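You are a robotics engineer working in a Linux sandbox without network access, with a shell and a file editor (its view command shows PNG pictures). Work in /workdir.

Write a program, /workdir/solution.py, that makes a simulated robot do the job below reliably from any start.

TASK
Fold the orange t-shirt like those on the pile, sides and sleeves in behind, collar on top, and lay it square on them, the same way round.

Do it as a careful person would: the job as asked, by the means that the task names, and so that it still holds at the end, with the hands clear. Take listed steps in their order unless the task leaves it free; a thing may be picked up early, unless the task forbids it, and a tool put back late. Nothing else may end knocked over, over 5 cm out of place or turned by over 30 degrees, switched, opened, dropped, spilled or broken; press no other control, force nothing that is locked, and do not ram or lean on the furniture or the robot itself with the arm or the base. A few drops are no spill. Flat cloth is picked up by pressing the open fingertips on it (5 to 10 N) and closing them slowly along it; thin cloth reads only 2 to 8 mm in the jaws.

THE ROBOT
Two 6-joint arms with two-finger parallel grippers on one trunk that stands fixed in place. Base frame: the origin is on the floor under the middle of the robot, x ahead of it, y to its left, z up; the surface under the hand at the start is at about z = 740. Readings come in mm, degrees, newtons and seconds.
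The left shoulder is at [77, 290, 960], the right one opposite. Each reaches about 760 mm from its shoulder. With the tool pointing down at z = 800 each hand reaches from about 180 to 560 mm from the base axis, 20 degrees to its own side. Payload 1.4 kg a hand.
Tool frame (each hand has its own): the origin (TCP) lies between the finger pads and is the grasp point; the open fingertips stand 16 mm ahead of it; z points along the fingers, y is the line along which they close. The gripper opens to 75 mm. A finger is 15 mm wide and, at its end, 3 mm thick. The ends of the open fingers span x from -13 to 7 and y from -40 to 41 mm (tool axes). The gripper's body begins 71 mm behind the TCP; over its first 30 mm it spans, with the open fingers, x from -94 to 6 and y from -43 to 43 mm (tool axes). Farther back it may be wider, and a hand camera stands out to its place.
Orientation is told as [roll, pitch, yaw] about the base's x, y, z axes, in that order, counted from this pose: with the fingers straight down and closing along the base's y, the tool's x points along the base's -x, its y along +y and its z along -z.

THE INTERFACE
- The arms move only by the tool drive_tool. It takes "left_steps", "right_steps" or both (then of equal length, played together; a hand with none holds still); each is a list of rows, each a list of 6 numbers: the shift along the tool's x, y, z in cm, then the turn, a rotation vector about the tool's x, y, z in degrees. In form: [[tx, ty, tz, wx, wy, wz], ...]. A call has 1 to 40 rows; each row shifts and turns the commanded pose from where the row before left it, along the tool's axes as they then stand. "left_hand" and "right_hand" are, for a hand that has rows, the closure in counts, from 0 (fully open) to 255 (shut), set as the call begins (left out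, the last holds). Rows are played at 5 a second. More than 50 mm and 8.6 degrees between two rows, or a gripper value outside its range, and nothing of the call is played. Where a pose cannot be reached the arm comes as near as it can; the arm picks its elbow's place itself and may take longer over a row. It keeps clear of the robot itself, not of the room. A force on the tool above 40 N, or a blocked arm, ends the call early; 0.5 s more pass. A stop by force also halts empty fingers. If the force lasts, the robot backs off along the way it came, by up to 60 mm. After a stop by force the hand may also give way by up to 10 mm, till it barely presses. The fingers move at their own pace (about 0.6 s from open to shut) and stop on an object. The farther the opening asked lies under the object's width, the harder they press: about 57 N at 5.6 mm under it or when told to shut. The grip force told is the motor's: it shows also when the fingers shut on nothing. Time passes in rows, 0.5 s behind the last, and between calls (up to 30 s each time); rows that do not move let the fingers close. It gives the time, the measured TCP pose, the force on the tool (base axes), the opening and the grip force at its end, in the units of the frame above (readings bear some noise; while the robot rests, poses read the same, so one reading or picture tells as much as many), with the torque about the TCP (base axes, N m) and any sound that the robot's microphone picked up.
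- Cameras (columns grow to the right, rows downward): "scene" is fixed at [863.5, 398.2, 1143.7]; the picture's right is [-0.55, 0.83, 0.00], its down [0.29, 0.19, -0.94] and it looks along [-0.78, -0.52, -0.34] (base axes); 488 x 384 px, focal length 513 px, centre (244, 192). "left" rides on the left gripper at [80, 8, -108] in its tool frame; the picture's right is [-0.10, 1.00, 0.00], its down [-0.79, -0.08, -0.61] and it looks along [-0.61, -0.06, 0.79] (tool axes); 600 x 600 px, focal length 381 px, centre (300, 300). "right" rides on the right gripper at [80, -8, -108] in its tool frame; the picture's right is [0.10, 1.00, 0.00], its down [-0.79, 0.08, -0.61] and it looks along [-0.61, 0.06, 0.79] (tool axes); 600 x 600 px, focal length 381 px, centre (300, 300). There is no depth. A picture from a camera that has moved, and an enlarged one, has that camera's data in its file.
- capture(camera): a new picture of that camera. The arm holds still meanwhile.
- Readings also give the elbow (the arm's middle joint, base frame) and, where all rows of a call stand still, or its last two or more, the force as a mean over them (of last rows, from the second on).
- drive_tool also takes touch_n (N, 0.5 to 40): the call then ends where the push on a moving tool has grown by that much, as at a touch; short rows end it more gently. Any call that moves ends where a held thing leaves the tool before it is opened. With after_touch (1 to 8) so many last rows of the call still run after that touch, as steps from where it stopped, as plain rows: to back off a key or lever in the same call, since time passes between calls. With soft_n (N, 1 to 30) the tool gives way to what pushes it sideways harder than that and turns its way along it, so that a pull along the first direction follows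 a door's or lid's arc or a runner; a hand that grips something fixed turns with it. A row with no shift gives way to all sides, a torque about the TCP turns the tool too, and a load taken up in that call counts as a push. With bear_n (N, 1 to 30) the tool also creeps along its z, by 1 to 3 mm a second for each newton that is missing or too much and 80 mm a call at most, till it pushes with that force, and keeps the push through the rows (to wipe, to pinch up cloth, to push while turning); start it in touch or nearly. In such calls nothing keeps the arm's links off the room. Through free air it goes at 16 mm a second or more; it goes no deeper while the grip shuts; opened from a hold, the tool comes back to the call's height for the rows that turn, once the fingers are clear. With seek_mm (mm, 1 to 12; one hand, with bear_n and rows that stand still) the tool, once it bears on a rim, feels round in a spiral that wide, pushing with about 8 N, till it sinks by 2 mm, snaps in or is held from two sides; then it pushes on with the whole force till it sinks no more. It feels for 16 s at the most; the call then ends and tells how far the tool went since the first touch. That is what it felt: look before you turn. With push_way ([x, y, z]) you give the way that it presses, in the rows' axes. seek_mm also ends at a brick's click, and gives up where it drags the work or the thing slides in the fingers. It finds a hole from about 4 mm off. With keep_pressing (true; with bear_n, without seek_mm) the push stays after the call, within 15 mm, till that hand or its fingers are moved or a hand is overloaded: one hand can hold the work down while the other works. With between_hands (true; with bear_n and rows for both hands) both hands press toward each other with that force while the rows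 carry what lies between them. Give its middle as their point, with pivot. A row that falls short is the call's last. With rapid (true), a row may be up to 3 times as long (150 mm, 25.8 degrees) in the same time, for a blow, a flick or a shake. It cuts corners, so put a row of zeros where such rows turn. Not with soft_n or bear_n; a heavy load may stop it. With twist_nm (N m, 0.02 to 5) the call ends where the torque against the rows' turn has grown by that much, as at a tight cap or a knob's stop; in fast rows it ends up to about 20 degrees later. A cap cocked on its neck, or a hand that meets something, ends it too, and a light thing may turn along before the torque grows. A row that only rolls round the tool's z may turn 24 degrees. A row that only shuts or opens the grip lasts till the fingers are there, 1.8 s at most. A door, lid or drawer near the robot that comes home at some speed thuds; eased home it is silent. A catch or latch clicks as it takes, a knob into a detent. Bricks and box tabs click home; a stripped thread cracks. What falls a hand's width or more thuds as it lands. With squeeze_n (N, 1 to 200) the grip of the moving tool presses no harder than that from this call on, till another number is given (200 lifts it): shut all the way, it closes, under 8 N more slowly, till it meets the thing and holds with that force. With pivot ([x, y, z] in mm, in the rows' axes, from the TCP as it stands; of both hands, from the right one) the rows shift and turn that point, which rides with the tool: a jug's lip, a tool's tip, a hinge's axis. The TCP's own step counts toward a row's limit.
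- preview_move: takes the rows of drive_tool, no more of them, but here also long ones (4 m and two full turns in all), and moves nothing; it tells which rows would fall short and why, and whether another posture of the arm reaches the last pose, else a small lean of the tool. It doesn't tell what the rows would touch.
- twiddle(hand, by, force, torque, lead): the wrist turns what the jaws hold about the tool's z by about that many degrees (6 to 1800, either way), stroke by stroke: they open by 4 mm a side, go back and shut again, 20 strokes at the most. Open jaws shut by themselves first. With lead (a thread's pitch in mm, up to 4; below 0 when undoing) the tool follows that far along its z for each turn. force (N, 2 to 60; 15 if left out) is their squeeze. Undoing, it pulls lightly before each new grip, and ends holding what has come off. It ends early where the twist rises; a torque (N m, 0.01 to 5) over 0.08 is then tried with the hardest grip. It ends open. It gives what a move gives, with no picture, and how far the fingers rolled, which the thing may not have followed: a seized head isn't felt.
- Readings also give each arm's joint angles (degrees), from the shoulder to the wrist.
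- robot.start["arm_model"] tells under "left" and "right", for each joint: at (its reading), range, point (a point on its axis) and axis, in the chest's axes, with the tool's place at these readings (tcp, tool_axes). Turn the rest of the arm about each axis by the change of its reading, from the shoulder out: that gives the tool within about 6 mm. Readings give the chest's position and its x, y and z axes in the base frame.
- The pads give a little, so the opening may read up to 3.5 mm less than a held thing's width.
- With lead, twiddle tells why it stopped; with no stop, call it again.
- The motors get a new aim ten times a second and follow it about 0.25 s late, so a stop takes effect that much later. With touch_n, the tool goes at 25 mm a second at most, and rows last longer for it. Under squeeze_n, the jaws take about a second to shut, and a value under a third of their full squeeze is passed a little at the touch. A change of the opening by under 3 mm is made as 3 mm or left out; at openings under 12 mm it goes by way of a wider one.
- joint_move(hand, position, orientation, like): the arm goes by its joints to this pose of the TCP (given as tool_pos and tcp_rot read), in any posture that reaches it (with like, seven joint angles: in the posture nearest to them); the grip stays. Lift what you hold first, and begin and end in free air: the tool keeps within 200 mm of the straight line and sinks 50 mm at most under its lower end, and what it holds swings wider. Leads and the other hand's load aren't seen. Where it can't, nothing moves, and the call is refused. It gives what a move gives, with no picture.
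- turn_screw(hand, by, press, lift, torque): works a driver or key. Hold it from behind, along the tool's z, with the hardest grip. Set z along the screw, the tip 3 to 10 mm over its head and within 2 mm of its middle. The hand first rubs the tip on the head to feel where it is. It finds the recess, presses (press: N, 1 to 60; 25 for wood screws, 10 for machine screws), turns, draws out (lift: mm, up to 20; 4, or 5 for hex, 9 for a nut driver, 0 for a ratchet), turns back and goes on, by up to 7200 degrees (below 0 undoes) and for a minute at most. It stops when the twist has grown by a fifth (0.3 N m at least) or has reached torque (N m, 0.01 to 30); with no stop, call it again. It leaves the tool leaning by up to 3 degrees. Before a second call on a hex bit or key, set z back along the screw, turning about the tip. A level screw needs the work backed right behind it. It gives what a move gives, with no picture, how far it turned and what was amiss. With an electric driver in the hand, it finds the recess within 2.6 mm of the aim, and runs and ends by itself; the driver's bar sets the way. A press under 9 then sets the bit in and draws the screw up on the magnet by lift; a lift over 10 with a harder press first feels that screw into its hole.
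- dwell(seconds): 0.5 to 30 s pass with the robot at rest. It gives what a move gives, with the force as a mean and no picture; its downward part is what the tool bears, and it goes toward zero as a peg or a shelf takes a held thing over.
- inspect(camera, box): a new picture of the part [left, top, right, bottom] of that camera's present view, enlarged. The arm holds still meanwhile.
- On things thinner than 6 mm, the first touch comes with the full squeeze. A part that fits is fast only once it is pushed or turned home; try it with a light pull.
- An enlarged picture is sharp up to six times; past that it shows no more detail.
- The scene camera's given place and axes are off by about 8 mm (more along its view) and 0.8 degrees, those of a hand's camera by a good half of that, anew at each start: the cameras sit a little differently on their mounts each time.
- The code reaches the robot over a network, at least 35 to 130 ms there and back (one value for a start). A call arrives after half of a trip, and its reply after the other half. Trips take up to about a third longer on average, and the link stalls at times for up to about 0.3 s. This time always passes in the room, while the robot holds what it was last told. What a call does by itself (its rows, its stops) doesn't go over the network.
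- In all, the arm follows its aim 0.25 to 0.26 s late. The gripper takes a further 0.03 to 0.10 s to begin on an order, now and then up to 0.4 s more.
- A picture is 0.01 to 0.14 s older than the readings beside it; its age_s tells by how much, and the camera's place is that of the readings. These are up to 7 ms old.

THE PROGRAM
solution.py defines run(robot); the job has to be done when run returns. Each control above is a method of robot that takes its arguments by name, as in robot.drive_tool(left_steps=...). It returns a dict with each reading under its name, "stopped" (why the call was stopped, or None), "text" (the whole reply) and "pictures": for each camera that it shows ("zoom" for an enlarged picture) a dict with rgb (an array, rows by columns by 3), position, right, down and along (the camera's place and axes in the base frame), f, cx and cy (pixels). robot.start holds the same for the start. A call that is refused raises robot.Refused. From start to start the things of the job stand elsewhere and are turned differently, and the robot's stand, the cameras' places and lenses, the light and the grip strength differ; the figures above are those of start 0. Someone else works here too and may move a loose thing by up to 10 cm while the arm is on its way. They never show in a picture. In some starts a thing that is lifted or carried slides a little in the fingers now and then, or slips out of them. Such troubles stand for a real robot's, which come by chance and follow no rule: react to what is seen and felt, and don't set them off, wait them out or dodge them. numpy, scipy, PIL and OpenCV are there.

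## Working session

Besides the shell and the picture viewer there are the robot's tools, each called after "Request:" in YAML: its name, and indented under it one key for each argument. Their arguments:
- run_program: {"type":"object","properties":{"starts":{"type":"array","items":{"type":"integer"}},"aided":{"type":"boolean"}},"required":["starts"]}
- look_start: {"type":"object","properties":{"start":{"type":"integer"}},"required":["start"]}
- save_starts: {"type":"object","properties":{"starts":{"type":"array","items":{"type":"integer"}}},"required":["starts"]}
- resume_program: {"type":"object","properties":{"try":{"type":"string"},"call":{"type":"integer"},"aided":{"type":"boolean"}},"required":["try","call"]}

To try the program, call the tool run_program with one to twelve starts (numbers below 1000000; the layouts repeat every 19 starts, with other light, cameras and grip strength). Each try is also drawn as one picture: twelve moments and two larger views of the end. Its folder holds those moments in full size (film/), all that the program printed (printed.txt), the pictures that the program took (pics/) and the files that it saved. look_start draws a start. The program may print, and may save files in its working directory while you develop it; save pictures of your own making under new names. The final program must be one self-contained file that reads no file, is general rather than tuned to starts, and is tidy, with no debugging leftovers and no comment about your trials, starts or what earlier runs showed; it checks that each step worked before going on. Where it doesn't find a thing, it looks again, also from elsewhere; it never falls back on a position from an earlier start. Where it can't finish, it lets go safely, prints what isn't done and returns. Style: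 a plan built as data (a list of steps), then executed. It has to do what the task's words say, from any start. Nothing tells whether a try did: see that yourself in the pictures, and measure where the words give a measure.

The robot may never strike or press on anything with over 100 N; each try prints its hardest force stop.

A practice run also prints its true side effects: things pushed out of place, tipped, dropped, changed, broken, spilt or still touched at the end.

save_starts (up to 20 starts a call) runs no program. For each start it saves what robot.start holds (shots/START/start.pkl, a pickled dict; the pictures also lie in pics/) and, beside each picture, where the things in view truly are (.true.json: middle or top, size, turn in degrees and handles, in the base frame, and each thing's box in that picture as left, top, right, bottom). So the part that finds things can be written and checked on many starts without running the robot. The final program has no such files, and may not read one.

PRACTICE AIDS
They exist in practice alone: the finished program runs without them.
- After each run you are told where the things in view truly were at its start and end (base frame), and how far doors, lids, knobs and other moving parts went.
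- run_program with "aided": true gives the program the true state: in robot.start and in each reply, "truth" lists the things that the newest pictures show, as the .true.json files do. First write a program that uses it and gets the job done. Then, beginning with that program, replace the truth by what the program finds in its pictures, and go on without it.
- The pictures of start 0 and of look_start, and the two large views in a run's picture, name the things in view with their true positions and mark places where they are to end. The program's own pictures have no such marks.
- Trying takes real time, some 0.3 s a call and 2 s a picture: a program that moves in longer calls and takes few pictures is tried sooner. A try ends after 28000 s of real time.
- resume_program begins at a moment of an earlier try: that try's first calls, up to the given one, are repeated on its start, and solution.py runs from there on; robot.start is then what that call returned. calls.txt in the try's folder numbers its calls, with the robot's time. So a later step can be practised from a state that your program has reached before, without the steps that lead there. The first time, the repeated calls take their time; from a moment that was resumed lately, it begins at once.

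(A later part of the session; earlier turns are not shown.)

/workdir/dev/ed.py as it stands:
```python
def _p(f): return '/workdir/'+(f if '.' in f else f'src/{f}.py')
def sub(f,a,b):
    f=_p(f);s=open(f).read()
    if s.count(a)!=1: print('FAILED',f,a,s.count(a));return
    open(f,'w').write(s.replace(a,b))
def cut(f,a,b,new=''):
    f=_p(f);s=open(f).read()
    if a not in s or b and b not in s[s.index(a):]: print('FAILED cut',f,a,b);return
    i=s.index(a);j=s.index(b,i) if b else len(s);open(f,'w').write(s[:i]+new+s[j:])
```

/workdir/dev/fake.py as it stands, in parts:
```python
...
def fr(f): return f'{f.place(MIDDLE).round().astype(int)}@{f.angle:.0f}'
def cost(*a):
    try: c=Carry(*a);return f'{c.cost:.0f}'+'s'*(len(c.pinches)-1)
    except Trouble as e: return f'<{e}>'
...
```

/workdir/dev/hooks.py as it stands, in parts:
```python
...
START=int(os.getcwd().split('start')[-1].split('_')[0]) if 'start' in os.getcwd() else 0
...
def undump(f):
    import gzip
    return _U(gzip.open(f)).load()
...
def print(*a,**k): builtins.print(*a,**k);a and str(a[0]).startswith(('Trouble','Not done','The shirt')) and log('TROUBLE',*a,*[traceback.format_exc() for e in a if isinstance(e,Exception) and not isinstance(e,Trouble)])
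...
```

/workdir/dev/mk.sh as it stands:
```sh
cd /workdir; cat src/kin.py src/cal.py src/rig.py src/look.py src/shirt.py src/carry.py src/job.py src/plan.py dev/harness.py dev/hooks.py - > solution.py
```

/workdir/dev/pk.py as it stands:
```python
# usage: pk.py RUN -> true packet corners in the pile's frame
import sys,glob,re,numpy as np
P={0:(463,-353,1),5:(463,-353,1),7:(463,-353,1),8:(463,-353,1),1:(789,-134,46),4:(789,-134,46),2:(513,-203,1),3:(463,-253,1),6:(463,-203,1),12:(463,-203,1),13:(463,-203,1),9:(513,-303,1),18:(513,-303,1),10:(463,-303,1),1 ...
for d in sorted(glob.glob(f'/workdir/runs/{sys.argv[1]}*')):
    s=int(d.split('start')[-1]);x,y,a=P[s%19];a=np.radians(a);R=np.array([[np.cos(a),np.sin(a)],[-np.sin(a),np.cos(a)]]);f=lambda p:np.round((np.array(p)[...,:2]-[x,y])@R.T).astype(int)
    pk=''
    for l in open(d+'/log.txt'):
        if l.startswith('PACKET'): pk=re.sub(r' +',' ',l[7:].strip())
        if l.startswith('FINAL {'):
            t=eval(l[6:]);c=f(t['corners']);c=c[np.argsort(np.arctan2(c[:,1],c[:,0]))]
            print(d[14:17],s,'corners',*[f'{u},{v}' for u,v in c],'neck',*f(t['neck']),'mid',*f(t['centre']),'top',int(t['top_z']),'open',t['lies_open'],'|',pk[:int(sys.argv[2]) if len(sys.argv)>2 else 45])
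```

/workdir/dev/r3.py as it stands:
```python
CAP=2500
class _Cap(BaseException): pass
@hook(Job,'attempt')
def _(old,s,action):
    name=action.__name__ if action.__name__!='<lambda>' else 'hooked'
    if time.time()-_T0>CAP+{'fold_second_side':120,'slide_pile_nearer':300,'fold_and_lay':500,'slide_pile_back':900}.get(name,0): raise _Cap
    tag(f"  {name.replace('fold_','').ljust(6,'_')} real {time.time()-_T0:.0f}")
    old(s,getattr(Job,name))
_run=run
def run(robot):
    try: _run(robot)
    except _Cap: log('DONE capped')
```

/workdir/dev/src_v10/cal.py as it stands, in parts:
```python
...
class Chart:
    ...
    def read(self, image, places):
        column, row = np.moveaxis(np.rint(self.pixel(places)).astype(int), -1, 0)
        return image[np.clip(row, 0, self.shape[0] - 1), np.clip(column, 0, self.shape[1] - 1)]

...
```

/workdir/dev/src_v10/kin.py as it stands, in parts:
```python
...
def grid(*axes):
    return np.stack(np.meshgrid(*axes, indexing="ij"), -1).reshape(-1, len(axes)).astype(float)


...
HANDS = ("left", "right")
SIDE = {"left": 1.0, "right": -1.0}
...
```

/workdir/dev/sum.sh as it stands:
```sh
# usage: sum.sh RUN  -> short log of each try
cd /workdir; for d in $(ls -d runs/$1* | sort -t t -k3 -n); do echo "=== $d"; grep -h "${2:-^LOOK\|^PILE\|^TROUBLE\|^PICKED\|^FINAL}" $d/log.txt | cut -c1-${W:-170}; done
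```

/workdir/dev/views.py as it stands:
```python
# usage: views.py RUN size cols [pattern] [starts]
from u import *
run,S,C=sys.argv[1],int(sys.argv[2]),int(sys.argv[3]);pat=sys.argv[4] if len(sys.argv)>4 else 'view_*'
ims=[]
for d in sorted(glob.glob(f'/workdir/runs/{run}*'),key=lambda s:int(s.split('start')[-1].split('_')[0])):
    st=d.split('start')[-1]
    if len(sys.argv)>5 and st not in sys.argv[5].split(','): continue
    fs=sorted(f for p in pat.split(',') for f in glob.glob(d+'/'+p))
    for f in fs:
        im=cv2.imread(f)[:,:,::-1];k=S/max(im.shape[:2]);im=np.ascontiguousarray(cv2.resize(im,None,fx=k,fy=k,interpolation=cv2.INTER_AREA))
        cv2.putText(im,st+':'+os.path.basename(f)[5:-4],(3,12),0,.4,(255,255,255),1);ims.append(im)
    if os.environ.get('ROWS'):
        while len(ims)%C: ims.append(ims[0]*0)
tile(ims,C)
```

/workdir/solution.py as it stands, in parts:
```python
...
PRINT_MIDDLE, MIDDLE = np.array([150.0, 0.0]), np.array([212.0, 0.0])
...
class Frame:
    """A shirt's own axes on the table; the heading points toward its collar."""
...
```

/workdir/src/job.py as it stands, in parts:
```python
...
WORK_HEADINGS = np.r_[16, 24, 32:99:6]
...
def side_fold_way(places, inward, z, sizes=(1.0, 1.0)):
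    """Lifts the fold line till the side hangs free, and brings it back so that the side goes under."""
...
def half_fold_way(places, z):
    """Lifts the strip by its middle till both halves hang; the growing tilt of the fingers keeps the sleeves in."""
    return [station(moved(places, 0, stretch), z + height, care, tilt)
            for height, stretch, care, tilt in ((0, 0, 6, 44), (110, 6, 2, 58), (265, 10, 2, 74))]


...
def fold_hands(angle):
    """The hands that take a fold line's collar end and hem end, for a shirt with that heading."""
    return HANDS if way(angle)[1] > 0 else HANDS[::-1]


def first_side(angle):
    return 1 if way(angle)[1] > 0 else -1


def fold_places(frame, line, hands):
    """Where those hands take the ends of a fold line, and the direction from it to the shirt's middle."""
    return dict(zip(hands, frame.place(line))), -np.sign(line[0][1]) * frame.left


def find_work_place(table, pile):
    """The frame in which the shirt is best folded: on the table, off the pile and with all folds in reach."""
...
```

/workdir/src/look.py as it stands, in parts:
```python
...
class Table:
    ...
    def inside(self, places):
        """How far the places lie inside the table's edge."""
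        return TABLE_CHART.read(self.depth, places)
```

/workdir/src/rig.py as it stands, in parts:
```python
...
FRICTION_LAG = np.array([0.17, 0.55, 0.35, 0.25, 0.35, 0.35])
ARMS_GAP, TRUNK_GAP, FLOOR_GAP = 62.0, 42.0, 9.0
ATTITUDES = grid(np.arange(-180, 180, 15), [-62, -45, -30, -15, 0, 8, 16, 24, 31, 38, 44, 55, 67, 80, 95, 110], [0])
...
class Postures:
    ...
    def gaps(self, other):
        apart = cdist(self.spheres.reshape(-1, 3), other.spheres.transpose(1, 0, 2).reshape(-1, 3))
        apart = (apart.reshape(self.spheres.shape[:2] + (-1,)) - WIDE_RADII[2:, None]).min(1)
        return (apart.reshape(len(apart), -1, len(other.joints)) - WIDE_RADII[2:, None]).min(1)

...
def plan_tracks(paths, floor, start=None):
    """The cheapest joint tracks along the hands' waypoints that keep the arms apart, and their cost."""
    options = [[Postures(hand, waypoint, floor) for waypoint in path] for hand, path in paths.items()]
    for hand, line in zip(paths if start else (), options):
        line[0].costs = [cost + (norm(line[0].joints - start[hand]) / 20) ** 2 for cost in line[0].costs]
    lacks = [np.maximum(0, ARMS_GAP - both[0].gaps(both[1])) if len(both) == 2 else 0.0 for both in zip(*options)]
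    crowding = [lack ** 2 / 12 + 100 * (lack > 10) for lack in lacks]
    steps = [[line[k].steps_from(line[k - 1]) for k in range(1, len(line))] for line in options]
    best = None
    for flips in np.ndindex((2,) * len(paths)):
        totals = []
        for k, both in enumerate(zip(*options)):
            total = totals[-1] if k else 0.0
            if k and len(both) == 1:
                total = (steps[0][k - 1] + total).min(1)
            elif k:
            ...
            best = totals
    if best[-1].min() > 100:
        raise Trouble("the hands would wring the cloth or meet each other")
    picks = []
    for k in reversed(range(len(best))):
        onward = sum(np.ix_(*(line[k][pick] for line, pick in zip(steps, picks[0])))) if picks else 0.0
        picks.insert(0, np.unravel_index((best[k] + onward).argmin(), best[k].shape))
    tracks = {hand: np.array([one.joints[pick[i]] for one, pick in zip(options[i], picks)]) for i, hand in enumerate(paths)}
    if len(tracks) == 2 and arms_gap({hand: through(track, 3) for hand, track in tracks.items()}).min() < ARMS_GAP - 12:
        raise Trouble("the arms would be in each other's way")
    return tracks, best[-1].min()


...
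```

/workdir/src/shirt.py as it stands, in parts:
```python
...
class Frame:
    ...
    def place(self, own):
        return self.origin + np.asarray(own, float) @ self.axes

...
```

```bash
cd /workdir && (cat dev/r3.py; cat <<'E'
if START==1113: WORK_HEADINGS=np.r_[20,22,24]
if START==1132: WORK_HEADINGS=np.r_[32,35,38]
E
) > /tmp/r41.py; sh dev/mk.sh </dev/null; cd dev; cat > t49.py <<'E'
from fake import *
import fake
job=undump('/workdir/runs/040_start1094/state_071.pkl')[0];t,p=job.table,job.pile
ob=fake.best_frames;R=[]
def bf(*a): r=ob(*a);R[:]=r;return r
fake.best_frames=bf
for W in ([20,22,24],[32,35,38]):
  fake.WORK_HEADINGS=np.array(W);print(fr(find_work_place(t,p)))
  for c,f in R[:12]:
    H=fold_hands(f.angle);s1=first_side(f.angle)
    st=half_fold_way({h:f.place([220,55*SIDE[h]]) for h in HANDS},740);ln=lambda f,s:fold_places(f,[[45,76*s],[400,76*s]],H)
    print(fr(f),round(c,1),'x2',cost(side_fold_way(*ln(f,-s1),740),p.floor)[:14],'x3',cost(st,p.floor)[:14],t.inside(f.place(grid([0,424],[-85,85]))))
E
python3 t49.py
```

```text
Traceback (most recent call last):
  File "/workdir/dev/t49.py", line 8, in <module>
    fake.WORK_HEADINGS=np.array(W);print(fr(find_work_place(t,p)))
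                                            ~~~~~~~~~~~~~~~^^^^^
  File "<string>", line 1480, in find_work_place
fake.Trouble: there is no place where both hands could fold the shirt
```

```bash
cd /workdir && python3 - <<'E'
exec(open('dev/ed.py').read())
sub('rig','''    lacks = [np.maximum(0, ARMS_GAP - both[0].gaps(both[1])) if len(both) == 2 else 0.0 for both in zip(*options)]
    crowding = [lack ** 2 / 12 + 100 * (lack > 10) for lack in lacks]
''','''    gaps = [both[0].gaps(both[1]) if len(both) == 2 else ARMS_GAP for both in zip(*options)]
    crowding = [np.maximum(0, ARMS_GAP - gap) ** 2 / 12 + np.float32(100) * (gap < LEAST_ARMS_GAP) for gap in gaps]
''')
sub('rig','< ARMS_GAP - 12:','< LEAST_ARMS_GAP:')
sub('rig','ARMS_GAP, TRUNK_GAP, FLOOR_GAP = 62.0, 42.0, 9.0','ARMS_GAP, LEAST_ARMS_GAP, TRUNK_GAP, FLOOR_GAP = 62.0, 50.0, 42.0, 9.0')
E
sh dev/mk.sh </dev/null; cd dev; python3 t49.py
```

```text
Traceback (most recent call last):
  File "/workdir/dev/t49.py", line 8, in <module>
    fake.WORK_HEADINGS=np.array(W);print(fr(find_work_place(t,p)))
                                            ~~~~~~~~~~~~~~~^^^^^
  File "<string>", line 1480, in find_work_place
fake.Trouble: there is no place where both hands could fold the shirt
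```

```bash
cd /workdir/dev; sed -i 's/;print(fr(find_work_place(t,p)))/\n  with contextlib.suppress(Trouble): print(fr(find_work_place(t,p)))/' t49.py; python3 t49.py
```

```text
[ 540 -120]@-20 41.8 x2 <the right han x3 12 [263.9 272.2  42.4 -30.1]
[ 540 -120]@-22 43.0 x2 <the right han x3 13 [266.3 276.4  37.2 -30.1]
[ 540 -120]@-24 46.2 x2 <the right han x3 14 [267.9 273.5  31.8 -31.8]
[470 -50]@24 152.8 x2 <the left hand x3 6 [256.3  97.2 102.  -58.4]
[470 -50]@22 187.9 x2 <the left hand x3 6 [261.6 106.1  93.6 -63.6]
[470 -60]@20 215.9 x2 <the left hand x3 6 [274.  120.2  92.5 -61.9]
[500  10]@38
[500  10]@38 55.4 x2 11 x3 15 [176.8  21.2 136.1 -35.4]
[500  10]@35 73.0 x2 11 x3 12 [182.1  33.6 123.7 -44.2]
[ 530 -110]@-32 79.5 x2 11 x3 28 [295.2 275.1  -5.6 -42.4]
[470 -30]@32 91.1 x2 11 x3 8 [217.4  51.3 120.2 -47.8]
[ 530 -100]@-38 92.7 x2 10 x3 31 [312.2 274.4 -24.7 -44.2]
[ 520 -110]@-35 98.0 x2 7 x3 28 [311.2 281.3 -19.5 -46. ]
```

```bash
cd /workdir && (cat dev/r3.py; cat <<'E'
if START==1113:
    def find_work_place(t,p): return Frame((530,-130),-24,MIDDLE)
E
) > /tmp/r41.py; sh dev/mk.sh </tmp/r41.py; python3 -c "exec(open('solution.py').read())"
```

```text
(no output)
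```

Request:
run_program:
  starts: [1113,1132,1117,1119,1106,1103]
  aided: true

```text
start 1113: the program ran to its end; ended at 1027 s after 538 calls; force stops 5, the hardest at 40 N; side effects: party tee pile was pushed out of place; party tee pile was pushed out of place; picture: runs/041_start1113/film.png
truly, at the start (base frame, mm): orange t-shirt middle [415.0, -329.0, 766.0], its own corners (two of the hem, then the upper outer ends) [[422.0, -346.0, 741.0], [441.0, -282.0, 741.0], [452.0, -241.0, 745.0], [407.0, -428.0, 741.0]], the middle of its top edge [498.0, -249.0, 741.0], 24% lying open; folded orange t-shirt middle [148.0, -577.0, 771.0], turned -134.0 degrees; folded orange t-shirt middle [150.0, -573.0, 750.0], turned -136.0 degrees
truly, at the end (base frame, mm): orange t-shirt middle [602.0, -40.0, 759.0], its own corners (two of the hem, then the upper outer ends) [[483.0, -186.0, 742.0], [544.0, -238.0, 742.0], [629.0, -110.0, 746.0], [587.0, -27.0, 741.0]], the middle of its top edge [681.0, 69.0, 744.0], 32% lying open
Trouble: a move was cut short: stopped in row 7 (right hand): the force on the tool passed its limit at 40 N (the readings are from after the stop); the commanded pose is now the measured one
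Trouble: the pile is not to be seen
Trouble: a move was cut short: stopped in row 5 (right hand): the force on the tool passed its limit at 40 N (the readings are from after the stop); the commanded pose is now the measured one
Trouble: a move was cut short: stopped in row 4 (right hand): the force on the tool passed its limit at 40 N (the readings are from after the stop); the commanded pose is now the measured one
Trouble: a move was cut short: stopped in row 4 (right hand): the force on the tool passed its limit at 40 N (the readings are from after the stop); the commanded pose is now the measured one
Trouble: a move was cut short: stopped in row 6 (left hand): the force on the tool passed its limit at 40 N (the readings are from after the stop); the commanded pose is now the measured one
Trouble: the pile is not to be seen
Trouble: the pile is not to be seen
Trouble: the pile is not to be seen
Trouble: the pile is not to be seen
Trouble: the pile is not to be seen
Trouble: the pile is not to be seen
Trouble: the pile is not to be seen
Trouble: the pile is not to be seen
Trouble: the pile is not to be seen
Trouble: the pile is not to be seen
Trouble: the pile is not to be seen

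start 1132: the program ran to its end; ended at 877 s after 437 calls; force stops 9, the hardest at 40 N; side effects: party tee pile was pushed out of place; picture: runs/041_start1132/film.png
truly, at the start (base frame, mm): orange t-shirt middle [415.0, -329.0, 766.0], its own corners (two of the hem, then the upper outer ends) [[422.0, -346.0, 741.0], [441.0, -282.0, 741.0], [452.0, -241.0, 745.0], [407.0, -428.0, 741.0]], the middle of its top edge [498.0, -249.0, 741.0], 24% lying open; folded orange t-shirt middle [148.0, -577.0, 771.0], turned -134.0 degrees; folded orange t-shirt middle [150.0, -573.0, 750.0], turned -136.0 degrees
truly, at the end (base frame, mm): orange t-shirt middle [528.0, -139.0, 751.0], its own corners (two of the hem, then the upper outer ends) [[492.0, 73.0, 742.0], [399.0, -39.0, 744.0], [570.0, -220.0, 741.0], [507.0, -206.0, 745.0]], the middle of its top edge [570.0, -307.0, 742.0], 43% lying open; folded orange t-shirt middle [371.0, -294.0, 771.0], turned -138.0 degrees; folded orange t-shirt middle [363.0, -303.0, 750.0], turned -148.0 degrees
Trouble: a move was cut short: stopped in row 7 (right hand): the force on the tool passed its limit at 40 N (the readings are from after the stop); the commanded pose is now the measured one
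Trouble: a move was cut short: stopped in row 8 (right hand): the force on the tool passed its limit at 40 N (the readings are from after the stop); the commanded pose is now the measured one
Trouble: a move was cut short: stopped in row 6 (right hand): the force on the tool passed its limit at 40 N (the readings are from after the stop); the commanded pose is now the measured one
Trouble: a move was cut short: stopped in row 7 (right hand): the force on the tool passed its limit at 40 N (the readings are from after the stop); the commanded pose is now the measured one
Trouble: a move was cut short: stopped in row 6 (right hand): the force on the tool passed its limit at 40 N (the readings are from after the stop); the commanded pose is now the measured one
Trouble: a move was cut short: stopped in row 5 (right hand): the force on the tool passed its limit at 40 N (the readings are from after the stop); the commanded pose is now the measured one
Trouble: a move was cut short: stopped in row 5 (right hand): the force on the tool passed its limit at 40 N (the readings are from after the stop); the commanded pose is now the measured one
Trouble: a move was cut short: stopped in row 6 (right hand): the force on the tool passed its limit at 40 N (the readings are from after the stop); the commanded pose is now the measured one
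Trouble: the hands have not got all layers of the shirt
Trouble: a move was cut short: stopped in row 8 (right hand): the force on the tool passed its limit at 40 N (the readings are from after the stop); the commanded pose is now the measured one
Trouble: the hands have not got all layers of the shirt

start 1117: the program ran to its end; ended at 559 s after 252 calls; force stops 0; side effects: none; picture: runs/041_start1117/film.png
truly, at the start (base frame, mm): orange t-shirt middle [287.0, 449.0, 766.0], its own corners (two of the hem, then the upper outer ends) [[306.0, 451.0, 741.0], [251.0, 488.0, 741.0], [215.0, 511.0, 745.0], [378.0, 411.0, 741.0]], the middle of its top edge [237.0, 552.0, 741.0], 24% lying open; folded orange t-shirt middle [612.0, 113.0, 771.0], turned -44.0 degrees; folded orange t-shirt middle [609.0, 114.0, 750.0], turned -46.0 degrees
truly, at the end (base frame, mm): orange t-shirt middle [598.0, 90.0, 796.0], its own corners (two of the hem, then the upper outer ends) [[583.0, 188.0, 784.0], [703.0, 65.0, 783.0], [633.0, 167.0, 784.0], [627.0, 152.0, 782.0]], the middle of its top edge [698.0, 163.0, 783.0], 32% lying open
The shirt lies folded on the pile.

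start 1119: the program ran to its end; ended at 602 s after 276 calls; force stops 0; side effects: none; picture: runs/041_start1119/film.png
truly, at the start (base frame, mm): orange t-shirt middle [401.0, 89.0, 766.0], its own corners (two of the hem, then the upper outer ends) [[420.0, 91.0, 741.0], [366.0, 129.0, 741.0], [331.0, 153.0, 745.0], [491.0, 49.0, 741.0]], the middle of its top edge [355.0, 194.0, 741.0], 24% lying open
truly, at the end (base frame, mm): orange t-shirt middle [315.0, 85.0, 754.0], its own corners (two of the hem, then the upper outer ends) [[305.0, 309.0, 745.0], [406.0, 145.0, 751.0], [309.0, 28.0, 741.0], [466.0, 132.0, 741.0]], the middle of its top edge [361.0, -17.0, 753.0], 39% lying open
Trouble: the left hand holds no cloth

start 1106: the program ran to its end; ended at 465 s after 216 calls; force stops 0; side effects: none; picture: runs/041_start1106/film.png
truly, at the start (base frame, mm): orange t-shirt middle [513.0, 196.0, 766.0], its own corners (two of the hem, then the upper outer ends) [[531.0, 201.0, 741.0], [470.0, 228.0, 741.0], [432.0, 245.0, 745.0], [609.0, 174.0, 741.0]], the middle of its top edge [446.0, 290.0, 741.0], 24% lying open
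truly, at the end (base frame, mm): orange t-shirt middle [765.0, -159.0, 798.0], its own corners (two of the hem, then the upper outer ends) [[790.0, -69.0, 791.0], [867.0, -124.0, 790.0], [795.0, -112.0, 803.0], [790.0, -92.0, 801.0]], the middle of its top edge [873.0, -96.0, 786.0], 29% lying open
The shirt lies folded on the pile.

start 1103: the program ran to its end; ended at 327 s after 133 calls; force stops 0; side effects: none; picture: runs/041_start1103/film.png
truly, at the start (base frame, mm): orange t-shirt middle [482.0, 164.0, 766.0], its own corners (two of the hem, then the upper outer ends) [[495.0, 178.0, 741.0], [429.0, 169.0, 741.0], [387.0, 162.0, 745.0], [576.0, 196.0, 741.0]], the middle of its top edge [376.0, 208.0, 741.0], 24% lying open
truly, at the end (base frame, mm): orange t-shirt middle [766.0, -157.0, 797.0], its own corners (two of the hem, then the upper outer ends) [[755.0, -87.0, 789.0], [874.0, -124.0, 788.0], [772.0, -78.0, 796.0], [813.0, -128.0, 786.0]], the middle of its top edge [846.0, -70.0, 783.0], 29% lying open
The shirt lies folded on the pile.
```

```bash
cd /workdir; W=150 sh dev/sum.sh 041 '^LOOK\|^PILE\|^TROUBLE\|^GOAL\|^DONE\|^PACKET' | cut -c1-130; python3 dev/pk.py 041 110; cd dev; ROWS=1 python3 views.py 041 150 13 'view_*spread*,view_*first*,view_*second*,view_*final*'
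```

```text
=== runs/041_start1103
PILE [ 780.4 -134.8] 47.0 [  3.  221.5 -92.3  91. ] 775.1 table 739.9 WORK [500. 150.] 16.0
LOOK 15 find_s mid [476.  163.5] front 0 print 0.04 open 0.24 top 813.0 held [] band 0
LOOK 30 spread mid [546.9 108.6] front 1 print 0.38 open 0.67 top 783.0 held [None] band 0
LOOK 47 spread mid [483.9 189.7] -20 front 1 print 0.98 open 0.9 top 771.0 held [None] band 1 
LOOK 63 first_ mid [555.4 165.4] 81 front 1 print 0.98 open 0.89 top 764.0 held [-1] band 1 
LOOK 74 first_ mid [502.4 155.6] 16 front 1 print 0.96 open 0.73 top 769.0 held [1] band 1 
LOOK 85 second mid [503.9 139.9] 13 front 1 print 0.97 open 0.51 top 763.0 held [] band 1 
GOAL [ 630.4 -134.8] 13
PILEAT pushed [ 640.7 -147.7] 37.0 margin 36 off [-139.7  -13. ]
PACKET 0.7 rise 35 [5.3 0.1] -6.5 out 14 collar/right [-1.6 10.8] fold/left [13.7 11.6]
GOAL [ 780.4 -134.8] 47
PILEAT pushed [ 710.1 -108.4] 46.0 margin -3 off [-70.3  26.4]
GOAL [ 780.4 -134.8] 47
PILEAT pushed [ 772.1 -137.7] 55.0 margin -85 off [-8.3 -3. ]
PACKET 0.85 rise 34 [4.4 0.3] -6.5 out 17 collar/right [-0.3 11.4] fold/left [16.9 12.6]
TROUBLE The shirt lies folded on the pile.
=== runs/041_start1106
PILE [ 777.2 -138.6] 47.0 [  2.5 222.5 -92.7  91.3] 776.2 table 740.4 WORK [490. 150.] 16.0
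LOOK 15 find_s mid [505.7 195.5] front 0 print 0.02 open 0.24 top 813.0 held [] band 0
LOOK 33 spread mid [308.9 263.7] 24 front 1 print 0.97 open 0.53 top 785.0 held [None] band 0 
LOOK 51 spread mid [366.3 230.3] front 1 print 0.35 open 0.44 top 785.0 held [1] band 0
LOOK 75 spread mid [509.5 166.7] 13 front 1 print 0.93 open 0.75 top 768.0 held [None] band 0 
LOOK 92 spread mid [591.9 176.7] 93 front 1 print 0.96 open 0.74 top 779.0 held [-1] band 0 
LOOK 110 spread mid [425.1 265.1] 74 front 1 print 0.97 open 0.86 top 769.0 held [1] band 1 
LOOK 129 spread mid [455.1 149.3] 21 front 1 print 0.97 open 0.83 top 772.0 held [0] band 1 
LOOK 146 spread mid [553.9 151.9] 77 front 1 print 0.97 open 0.86 top 767.0 held [-1] band 1 
LOOK 157 first_ mid [488.5 161.5] 14 front 1 print 0.92 open 0.72 top 770.0 held [1] band 1 
LOOK 168 second mid [490.8 148.3] 15 front 1 print 0.95 open 0.53 top 772.0 held [] band 1 
GOAL [ 627.2 -138.6] 15
PILEAT pushed [ 632.5 -137. ] 48.5 margin 31 off [-144.7    1.7]
PACKET 1.02 rise 39 [10.5 -9.8] -6.5 out 20 collar/right [-5.6 17.4] fold/left [14.2 20.3]
GOAL [ 777.2 -138.6] 47
PILEAT pushed [ 694.4 -180.7] 51.0 margin -48 off [-82.8 -42.1]
GOAL [ 777.2 -138.6] 47
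PILEAT pushed [ 770.1 -143.7] 48.5 margin -76 off [-7.1 -5. ]
PACKET 1.15 rise 40 [14.  -8.9] -6.5 out 23 collar/right [-8.9 22.9] fold/left [18.3 17.7]
TROUBLE The shirt lies folded on the pile.
=== runs/041_start1113
PILE [ 131.3 -568.8] -46.0 [  6.  219.5 -91.   93.3] 778.1 table 740.3 WORK [ 530. -130.] -24.0
LOOK 33 find_s mid [ 398.  -321.1] front 0 print 0.12 open 0.24 top 813.0 held [] band 0
LOOK 50 spread mid [ 389.8 -246.5] 178 front 1 print 0.76 open 0.64 top 791.0 held [None] band 0 
LOOK 68 spread mid [ 406.2 -305.6] -80 front 1 print 0.67 open 0.77 top 778.0 held [-1] band 0 
LOOK 85 spread mid [ 546.3 -212.7] -83 front 1 print 0.97 open 0.9 top 771.0 held [1] band 0 
LOOK 102 spread mid [ 486.6 -198.1] -160 front 1 print 0.98 open 0.9 top 767.0 held [0] band 1 
LOOK 119 spread mid [ 426.5 -310.2] -66 front 1 print 0.97 open 0.9 top 763.0 held [-1] band 1 
LOOK 130 first_ mid [ 519.3 -145.6] -24 front 1 print 0.93 open 0.69 top 767.0 held [-1] band 1 
LOOK 141 second mid [ 546.8 -132.4] -22 front 1 print 0.9 open 0.45 top 778.0 held [] band 1 
GOAL [ 361.3 -298.8] -22
PILEAT pushed [ 181.8 -478.8] -25.5 margin -71 off [50.4 90. ]
TROUBLE Trouble: a move was cut short: stopped in row 7 (right hand): the force on the tool passed its limit at 40 N (the readings
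LOOK 160 slide_ mid [ 546.8 -131.3] -23 front 1 print 0.91 open 0.45 top 778.0 held [] band 1 
GOAL [ 366.8 -323.8] -23
PILEAT pushed [ 181.8 -478.8] -25.5 margin -71 off [50.4 90. ]
TROUBLE Trouble: the pile is not to be seen
LOOK 182 slide_ mid [ 545.9 -132.4] -23 front 1 print 0.93 open 0.45 top 778.0 held [] band 1 
GOAL [ 366.8 -323.8] -23
PILEAT pushed [ 208.7 -358.2] -7.0 margin -80 off [ 77.4 210.6]
TROUBLE Trouble: a move was cut short: stopped in row 5 (right hand): the force on the tool passed its limit at 40 N (the readings
LOOK 194 slide_ mid [ 545.9 -131.8] -23 front 1 print 0.93 open 0.45 top 778.0 held [] band 1 
GOAL [ 358.7 -363.2] -23
PILEAT pushed [ 208.7 -358.2] -7.0 margin -80 off [ 77.4 210.6]
TROUBLE Trouble: a move was cut short: stopped in row 4 (right hand): the force on the tool passed its limit at 40 N (the readings
LOOK 208 slide_ mid [ 546.7 -132.1] -23 front 1 print 0.91 open 0.45 top 778.0 held [] band 1 
GOAL [ 358.7 -363.2] -23
PILEAT pushed [ 137.9 -474.9] -3.5 margin -45 off [ 6.5 93.9]
TROUBLE Trouble: a move was cut short: stopped in row 4 (right hand): the force on the tool passed its limit at 40 N (the readings
LOOK 222 slide_ mid [ 547.7 -133.3] -23 front 1 print 0.83 open 0.45 top 778.0 held [] band 1 
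GOAL [ 352.9 -379.9] -23
PILEAT pushed [  57.8 -407.9] 169.0 margin -78 off [-73.5 160.9]
GOAL [ 312.8 -267.9] -23
PILEAT pushed [  56.6 -383. ] 169.0 margin -66 off [-74.7 185.8]
GOAL [ 311.6 -268. ] -23
PILEAT pushed [ 137.2 -297.3] 163.0 margin -12 off [  5.9 271.5]
GOAL [ 312.2 -262.3] -23
PILEAT pushed [ 229.4 -241.5] 163.0 margin 37 off [ 98.  327.4]
PACKET 5.24 rise 31 [ 20.4 -15.5] -26.0 out 105 collar/right [-14.1 104.7] fold/left [39.6 29.7]
LOOK 300 find_s mid [596.6  11.7] 38 front 1 print 0.62 open 0.32 top 803.0 held [] band 0 
GOAL [ 131.3 -568.8] -46
PILEAT pushed [ 305.2 -218.6] -34.0 margin -27 off [173.8 350.2]
GOAL [ 131.3 -568.8] -46
PILEAT pushed [ 269.1 -261.8] -43.0 margin -60 off [137.8 307.1]
GOAL [ 131.3 -568.8] -46
PILEAT pushed [ 219.7 -323.4] -36.5 margin -80 off [ 88.4 245.4]
TROUBLE Trouble: a move was cut short: stopped in row 6 (left hand): the force on the tool passed its limit at 40 N (the readings 
LOOK 329 slide_ mid [585.8 -47.5] front 1 print 0.59 open 0.32 top 803.0 held [] band 0
GOAL [ 131.3 -568.8] -46
PILEAT pushed [ 219.7 -323.4] -36.5 margin -80 off [ 88.4 245.4]
TROUBLE Trouble: the pile is not to be seen
LOOK 348 slide_ mid [584.4 -49.1] front 1 print 0.52 open 0.32 top 803.0 held [] band 0
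GOAL [ 131.3 -568.8] -46
PILEAT pushed [ 219.7 -323.4] -36.5 margin -80 off [ 88.4 245.4]
TROUBLE Trouble: the pile is not to be seen
LOOK 367 slide_ mid [584.6 -48.7] front 1 print 0.51 open 0.32 top 803.0 held [] band 0
GOAL [ 131.3 -568.8] -46
PILEAT pushed [ 219.7 -323.4] -36.5 margin -80 off [ 88.4 245.4]
TROUBLE Trouble: the pile is not to be seen
LOOK 386 slide_ mid [584.8 -47.2] front 1 print 0.52 open 0.32 top 803.0 held [] band 0
GOAL [ 131.3 -568.8] -46
PILEAT pushed [ 219.7 -323.4] -36.5 margin -80 off [ 88.4 245.4]
TROUBLE Trouble: the pile is not to be seen
LOOK 405 slide_ mid [584.8 -48.4] front 1 print 0.54 open 0.32 top 803.0 held [] band 0
GOAL [ 131.3 -568.8] -46
PILEAT pushed [ 219.7 -323.4] -36.5 margin -80 off [ 88.4 245.4]
TROUBLE Trouble: the pile is not to be seen
LOOK 424 slide_ mid [584.9 -47.4] front 1 print 0.53 open 0.32 top 803.0 held [] band 0
GOAL [ 131.3 -568.8] -46
PILEAT pushed [ 219.7 -323.4] -36.5 margin -80 off [ 88.4 245.4]
TROUBLE Trouble: the pile is not to be seen
LOOK 443 slide_ mid [584.  -49.1] front 1 print 0.54 open 0.32 top 803.0 held [] band 0
GOAL [ 131.3 -568.8] -46
PILEAT pushed [ 219.7 -323.4] -36.5 margin -80 off [ 88.4 245.4]
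TROUBLE Trouble: the pile is not to be seen
LOOK 462 slide_ mid [584.6 -47.3] front 1 print 0.52 open 0.32 top 803.0 held [] band 0
GOAL [ 131.3 -568.8] -46
PILEAT pushed [ 219.7 -323.4] -36.5 margin -80 off [ 88.4 245.4]
TROUBLE Trouble: the pile is not to be seen
LOOK 481 slide_ mid [584.6 -47.3] front 1 print 0.53 open 0.32 top 803.0 held [] band 0
GOAL [ 131.3 -568.8] -46
PILEAT pushed [ 219.7 -323.4] -36.5 margin -80 off [ 88.4 245.4]
TROUBLE Trouble: the pile is not to be seen
LOOK 500 slide_ mid [583.6 -49.4] front 1 print 0.54 open 0.32 top 803.0 held [] band 0
GOAL [ 131.3 -568.8] -46
PILEAT pushed [ 219.7 -323.4] -36.5 margin -80 off [ 88.4 245.4]
TROUBLE Trouble: the pile is not to be seen
LOOK 519 slide_ mid [584.3 -47.3] front 1 print 0.52 open 0.32 top 803.0 held [] band 0
GOAL [ 131.3 -568.8] -46
PILEAT pushed [ 219.7 -323.4] -36.5 margin -80 off [ 88.4 245.4]
TROUBLE Trouble: the pile is not to be seen
LOOK 538 slide_ mid [583.7 -48.9] front 1 print 0.55 open 0.32 top 803.0 held [] band 0
DONE capped
=== runs/041_start1117
PILE [610.5 108.7] 47.0 [  4.5 227.  -90.   92. ] 777.1 table 740.9 WORK [470. 190.] 24.0
LOOK 18 find_s mid [291.4 452.4] front 0 print 0.04 open 0.24 top 813.0 held [] band 0
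GOAL [ 705.5 -141.3] 47
PILEAT pushed [584.1  23.4] 49.5 margin 58 off [-26.4 -85.3]
GOAL [ 705.5 -141.3] 47
PILEAT pushed [626.4 -37.9] 38.0 margin 51 off [  16.  -146.5]
GOAL [ 705.5 -141.3] 47
PILEAT pushed [684.2 -89.6] 49.5 margin 14 off [  73.7 -198.3]
GOAL [ 705.5 -141.3] 47
PILEAT pushed [ 703.4 -127.5] 43.0 margin -8 off [  92.9 -236.2]
LOOK 61 spread mid [407.3 286.2] -35 front 1 print 0.97 open 0.46 top 788.0 held [] band 0 
LOOK 79 spread mid [223.2 170.4] 17 front 1 print 0.93 open 0.43 top 772.0 held [0] band 0 
LOOK 97 spread mid [347.4 199.5] front 0 print 0.05 open 0.42 top 781.0 held [0] band 0
LOOK 115 spread mid [383.8 352. ] -6 front 1 print 0.65 open 0.5 top 781.0 held [None] band 0 
LOOK 141 spread mid [361.4 289. ] front 1 print 0.44 open 0.48 top 798.0 held [1] band 0
LOOK 160 spread mid [524.5 240. ] 4 front 1 print 0.97 open 0.8 top 773.0 held [None] band 0 
LOOK 177 spread mid [553.  221.5] 71 front 1 print 0.78 open 0.83 top 771.0 held [-1] band 1 
LOOK 188 first_ mid [463.8 204.1] 22 front 1 print 0.91 open 0.67 top 773.0 held [1] band 1 
LOOK 204 second mid [463.3 184.4] 23 front 1 print 0.93 open 0.49 top 768.0 held [] band 1 
GOAL [597.4 -38.5] 23
PILEAT pushed [610.  -36.1] 44.0 margin 63 off [  -0.5 -144.8]
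PACKET 1.01 rise 33 [-16.  -5.] -6.0 out 20 collar/right [ 8.  20.3] fold/left [ 9.2 18.9]
GOAL [610.5 108.7] 47
PILEAT pushed [581.9  51.5] 35.5 margin 52 off [-28.6 -57.2]
GOAL [610.5 108.7] 47
PILEAT pushed [606.8 101.3] 46.0 margin -2 off [-3.7 -7.4]
PACKET 1.42 rise 34 [-15.  -5.] -6.0 out 28 collar/right [ 5.1 28.4] fold/left [12.1 12.8]
TROUBLE The shirt lies folded on the pile.
=== runs/041_start1119
PILE [ 718.9 -194.7] 48.5 [  5.  224.5 -90.7  91.7] 774.1 table 739.5 WORK [460. 130.] 24.0
LOOK 18 find_s mid [400.2 100.6] front 0 print 0.12 open 0.24 top 813.0 held [] band 0
LOOK 36 spread mid [380.9 122.8] 133 front 1 print 0.86 open 0.62 top 781.0 held [None] band 0 
LOOK 53 spread mid [624.1 165.1] 77 front 1 print 0.89 open 0.69 top 770.0 held [-1] band 0 
LOOK 76 spread mid [402.9 145.9] 75 front 1 print 0.94 open 0.79 top 786.0 held [1] band 1 
LOOK 92 spread mid [429.3  70.6] 17 front 1 print 0.76 open 0.61 top 783.0 held [0] band 0 
LOOK 106 spread mid [548.5 145.3] 95 front 1 print 0.94 open 0.8 top 776.0 held [-1] band 0 
LOOK 129 spread mid [422.2 164. ] 83 front 1 print 0.97 open 0.84 top 772.0 held [1] band 1 
LOOK 142 spread mid [454.9  46.8] 25 front 1 print 0.78 open 0.81 top 772.0 held [0] band 1 
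LOOK 166 spread mid [563.9 160. ] 86 front 1 print 0.95 open 0.81 top 775.0 held [-1] band 1 
LOOK 178 first_ mid [460.8 138.6] 23 front 1 print 0.94 open 0.71 top 774.0 held [1] band 1 
LOOK 189 second mid [465.9 130.6] 23 front 1 print 0.95 open 0.53 top 772.0 held [] band 1 
GOAL [ 624.9 -136.7] 23
PILEAT pushed [ 635.4 -128.3] 49.5 margin 32 off [-84.5  63.4]
PACKET 1.05 rise 39 [12.8 14.1] 4.0 out 21 collar/right [-2.4  7.5] fold/left [ 9.8 21. ]
LOOK 226 find_s mid [463.4  35.1] front 1 print 0.57 open 0.32 top 801.0 held [] band 0
GOAL [ 719.9 -191.7] 48
PILEAT pushed [ 717.1 -196.9] 51.5 margin -77 off [-2.8 -5.2]
TROUBLE Trouble: the left hand holds no cloth
LOOK 254 spread mid [544.2 -33.8] front 1 print 0.56 open 0.32 top 797.0 held [None] band 0
LOOK 276 spread mid [335.7 110.6] front 1 print 0.52 open 0.39 top 789.0 held [None] band 0
DONE capped
=== runs/041_start1132
PILE [ 125.9 -572.3] -43.0 [  3.5 222.  -92.7  90. ] 778.4 table 741.4 WORK [ 530. -100.] -50.0
LOOK 30 find_s mid [ 396.7 -326. ] front 0 print 0.16 open 0.24 top 813.0 held [] band 0
LOOK 47 spread mid [ 387.4 -219.9] -175 front 1 print 0.63 open 0.62 top 783.0 held [None] band 0 
LOOK 64 spread mid [ 391.9 -313.2] -74 front 1 print 0.69 open 0.7 top 776.0 held [-1] band 0 
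LOOK 87 spread mid [ 551.8 -193.7] -83 front 1 print 0.99 open 0.89 top 774.0 held [1] band 1 
LOOK 98 first_ mid [ 523.8 -114. ] -50 front 1 print 0.97 open 0.67 top 766.0 held [-1] band 1 
LOOK 109 second mid [ 535.6 -115.5] -51 front 1 print 0.97 open 0.48 top 773.0 held [] band 1 
GOAL [ 365.9 -297.3] -51
PILEAT pushed [ 133.  -572.1] -40.5 margin -129 off [7.1 0.2]
TROUBLE Trouble: a move was cut short: stopped in row 7 (right hand): the force on the tool passed its limit at 40 N (the readings
LOOK 121 slide_ mid [ 534.7 -113.7] -51 front 1 print 0.98 open 0.48 top 773.0 held [] band 1 
GOAL [ 363.  -302.1] -51
PILEAT pushed [ 186.2 -541. ] -44.5 margin -117 off [60.3 31.3]
TROUBLE Trouble: a move was cut short: stopped in row 8 (right hand): the force on the tool passed its limit at 40 N (the readings
LOOK 134 slide_ mid [ 535.  -114.1] -51 front 1 print 0.98 open 0.48 top 773.0 held [] band 1 
GOAL [ 361.2 -296. ] -51
PILEAT pushed [ 206.  -527.1] -40.5 margin -103 off [80.1 45.2]
TROUBLE Trouble: a move was cut short: stopped in row 6 (right hand): the force on the tool passed its limit at 40 N (the readings
LOOK 149 slide_ mid [ 535.5 -114. ] -51 front 1 print 0.98 open 0.48 top 773.0 held [] band 1 
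GOAL [ 366.  -297.1] -51
PILEAT pushed [ 236.  -499.9] -49.0 margin -100 off [110.1  72.4]
TROUBLE Trouble: a move was cut short: stopped in row 7 (right hand): the force on the tool passed its limit at 40 N (the readings
LOOK 161 slide_ mid [ 535.5 -114.9] -51 front 1 print 0.98 open 0.48 top 773.0 held [] band 1 
GOAL [ 361.  -289.9] -51
PILEAT pushed [ 262.2 -466. ] -44.5 margin -70 off [136.3 106.3]
TROUBLE Trouble: a move was cut short: stopped in row 6 (right hand): the force on the tool passed its limit at 40 N (the readings
LOOK 176 slide_ mid [ 535.2 -115.1] -51 front 1 print 0.98 open 0.48 top 773.0 held [] band 1 
GOAL [ 362.2 -296. ] -51
PILEAT pushed [ 349.2 -419. ] -65.0 margin -87 off [223.3 153.3]
GOAL [ 344.2 -284. ] -51
PILEAT pushed [ 316.5 -334.3] -55.0 margin -2 off [190.6 238. ]
GOAL [ 356.5 -284.3] -51
PILEAT pushed [ 322.4 -332.2] -49.5 margin -1 off [196.5 240.1]
TROUBLE Trouble: a move was cut short: stopped in row 5 (right hand): the force on the tool passed its limit at 40 N (the readings
LOOK 204 slide_ mid [ 534.  -113.8] -51 front 1 print 0.98 open 0.48 top 773.0 held [] band 1 
GOAL [ 362.4 -287.2] -51
PILEAT pushed [ 323.4 -332.2] -49.5 margin 0 off [197.5 240.1]
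TROUBLE Trouble: a move was cut short: stopped in row 5 (right hand): the force on the tool passed its limit at 40 N (the readings
LOOK 215 slide_ mid [ 533.9 -114.3] -51 front 1 print 0.98 open 0.48 top 773.0 held [] band 1 
GOAL [ 358.4 -292.2] -51
PILEAT pushed [ 338.6 -316.8] -51.0 margin 17 off [212.8 255.5]
TROUBLE Trouble: a move was cut short: stopped in row 6 (right hand): the force on the tool passed its limit at 40 N (the readings
LOOK 227 slide_ mid [ 533.9 -113.4] -51 front 1 print 0.98 open 0.48 top 773.0 held [] band 1 
TROUBLE Trouble: the hands have not got all layers of the shirt
LOOK 259 and_la mid [ 490.9 -127. ] front 1 print 0.49 open 0.42 top 781.0 held [] band 0
GOAL [ 125.9 -572.3] -43
PILEAT pushed [ 301.7 -360.2] -35.5 margin -28 off [175.8 212.1]
GOAL [ 125.9 -572.3] -43
PILEAT pushed [ 252.1 -399.1] -49.5 margin -71 off [126.2 173.2]
GOAL [ 125.9 -572.3] -43
PILEAT pushed [ 211.4 -457.3] -36.5 margin -59 off [ 85.6 115. ]
GOAL [ 125.9 -572.3] -43
PILEAT pushed [ 162.2 -499.6] -49.5 margin -80 off [36.3 72.7]
GOAL [ 125.9 -572.3] -43
PILEAT pushed [ 129.9 -556.9] -32.0 margin -97 off [ 4.  15.4]
LOOK 322 spread mid [ 647.5 -197.2] -57 front 1 print 0.7 open 0.58 top 769.0 held [None] band 0 
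LOOK 341 spread mid [ 400.2 -312.6] -70 front 1 print 0.95 open 0.87 top 769.0 held [-1] band 1 
LOOK 353 first_ mid [ 517.  -113.7] -47 front 1 print 0.81 open 0.68 top 773.0 held [-1] band 1 
LOOK 364 second mid [ 531.5 -106. ] -48 front 1 print 0.88 open 0.47 top 773.0 held [] band 1 
GOAL [ 369.9 -311.9] -48
PILEAT pushed [ 192.1 -514.6] -31.5 margin -71 off [66.2 57.7]
TROUBLE Trouble: a move was cut short: stopped in row 8 (right hand): the force on the tool passed its limit at 40 N (the readings
LOOK 377 slide_ mid [ 530.4 -104.3] -48 front 1 print 0.87 open 0.47 top 773.0 held [] band 1 
GOAL [ 367.1 -314.6] -48
PILEAT pushed [ 249.6 -446.8] -36.5 margin -35 off [123.7 125.5]
GOAL [ 364.6 -306.8] -48
PILEAT pushed [ 315.5 -388.4] -40.5 margin -15 off [189.6 183.9]
GOAL [ 365.5 -298.4] -48
PILEAT pushed [ 369.7 -327.7] -51.0 margin -2 off [243.8 244.6]
GOAL [ 359.7 -287.7] -48
PILEAT pushed [ 348.6 -289. ] -46.5 margin 23 off [222.7 283.3]
TROUBLE Trouble: the hands have not got all layers of the shirt
LOOK 437 and_la mid [ 494.2 -105.3] -71 front 1 print 0.63 open 0.43 top 789.0 held [] band 0 
DONE capped
041 1103 corners -46,-22 -13,169 -200,196 -243,37 neck -18 63 mid -132 95 top 818 open 0.29 | 0.7 rise 35 [5.3 0.1] -6.5 out 14 collar/right [-1.6 10.8] fold/left [13.7 11.6]
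041 1103 corners -121,-89 84,-86 58,106 -128,76 neck 86 3 mid -33 1 top 818 open 0.29 | 0.85 rise 34 [4.4 0.3] -6.5 out 17 collar/right [-0.3 11.4] fold/left [16.9 12.6]
041 1106 corners -23,185 -217,185 -27,5 -227,31 neck -3 78 mid -125 107 top 834 open 0.29 | 1.02 rise 39 [10.5 -9.8] -6.5 out 20 collar/right [-5.6 17.4] fold/left [14.2 20.3]
041 1106 corners -140,-71 58,-106 71,73 -124,83 neck 86 -34 mid -35 0 top 833 open 0.29 | 1.15 rise 40 [14. -8.9] -6.5 out 23 collar/right [-8.9 22.9] fold/left [18.3 17.7]
041 1113 corners -11,371 -105,575 -131,309 -249,470 neck -22 396 mid -138 418 top 822 open 0.33 | 5.24 rise 31 [ 20.4 -15.5] -26.0 out 105 collar/right [-14.1 104.7] fold/left [39.6 29.7]
041 1117 corners -215,-20 -225,-191 -12,-12 -20,-220 neck -1 -122 mid -123 -105 top 829 open 0.32 | 1.01 rise 33 [-16. -5.] -6.0 out 20 collar/right [ 8. 20.3] fold/left [ 9.2 18.9]
041 1117 corners -127,-92 74,-124 86,83 -115,81 neck 96 -27 mid -26 -6 top 828 open 0.32 | 1.42 rise 34 [-15. -5.] -6.0 out 28 collar/right [ 5.1 28.4] fold/left [12.1 12.8]
041 1119 corners 58,9 54,202 -124,197 -134,36 neck 78 119 mid -38 105 top 836 open 0.27 | 1.05 rise 39 [12.8 14.1] 4.0 out 21 collar/right [-2.4 7.5] fold/left [ 9.8 21. ]
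```

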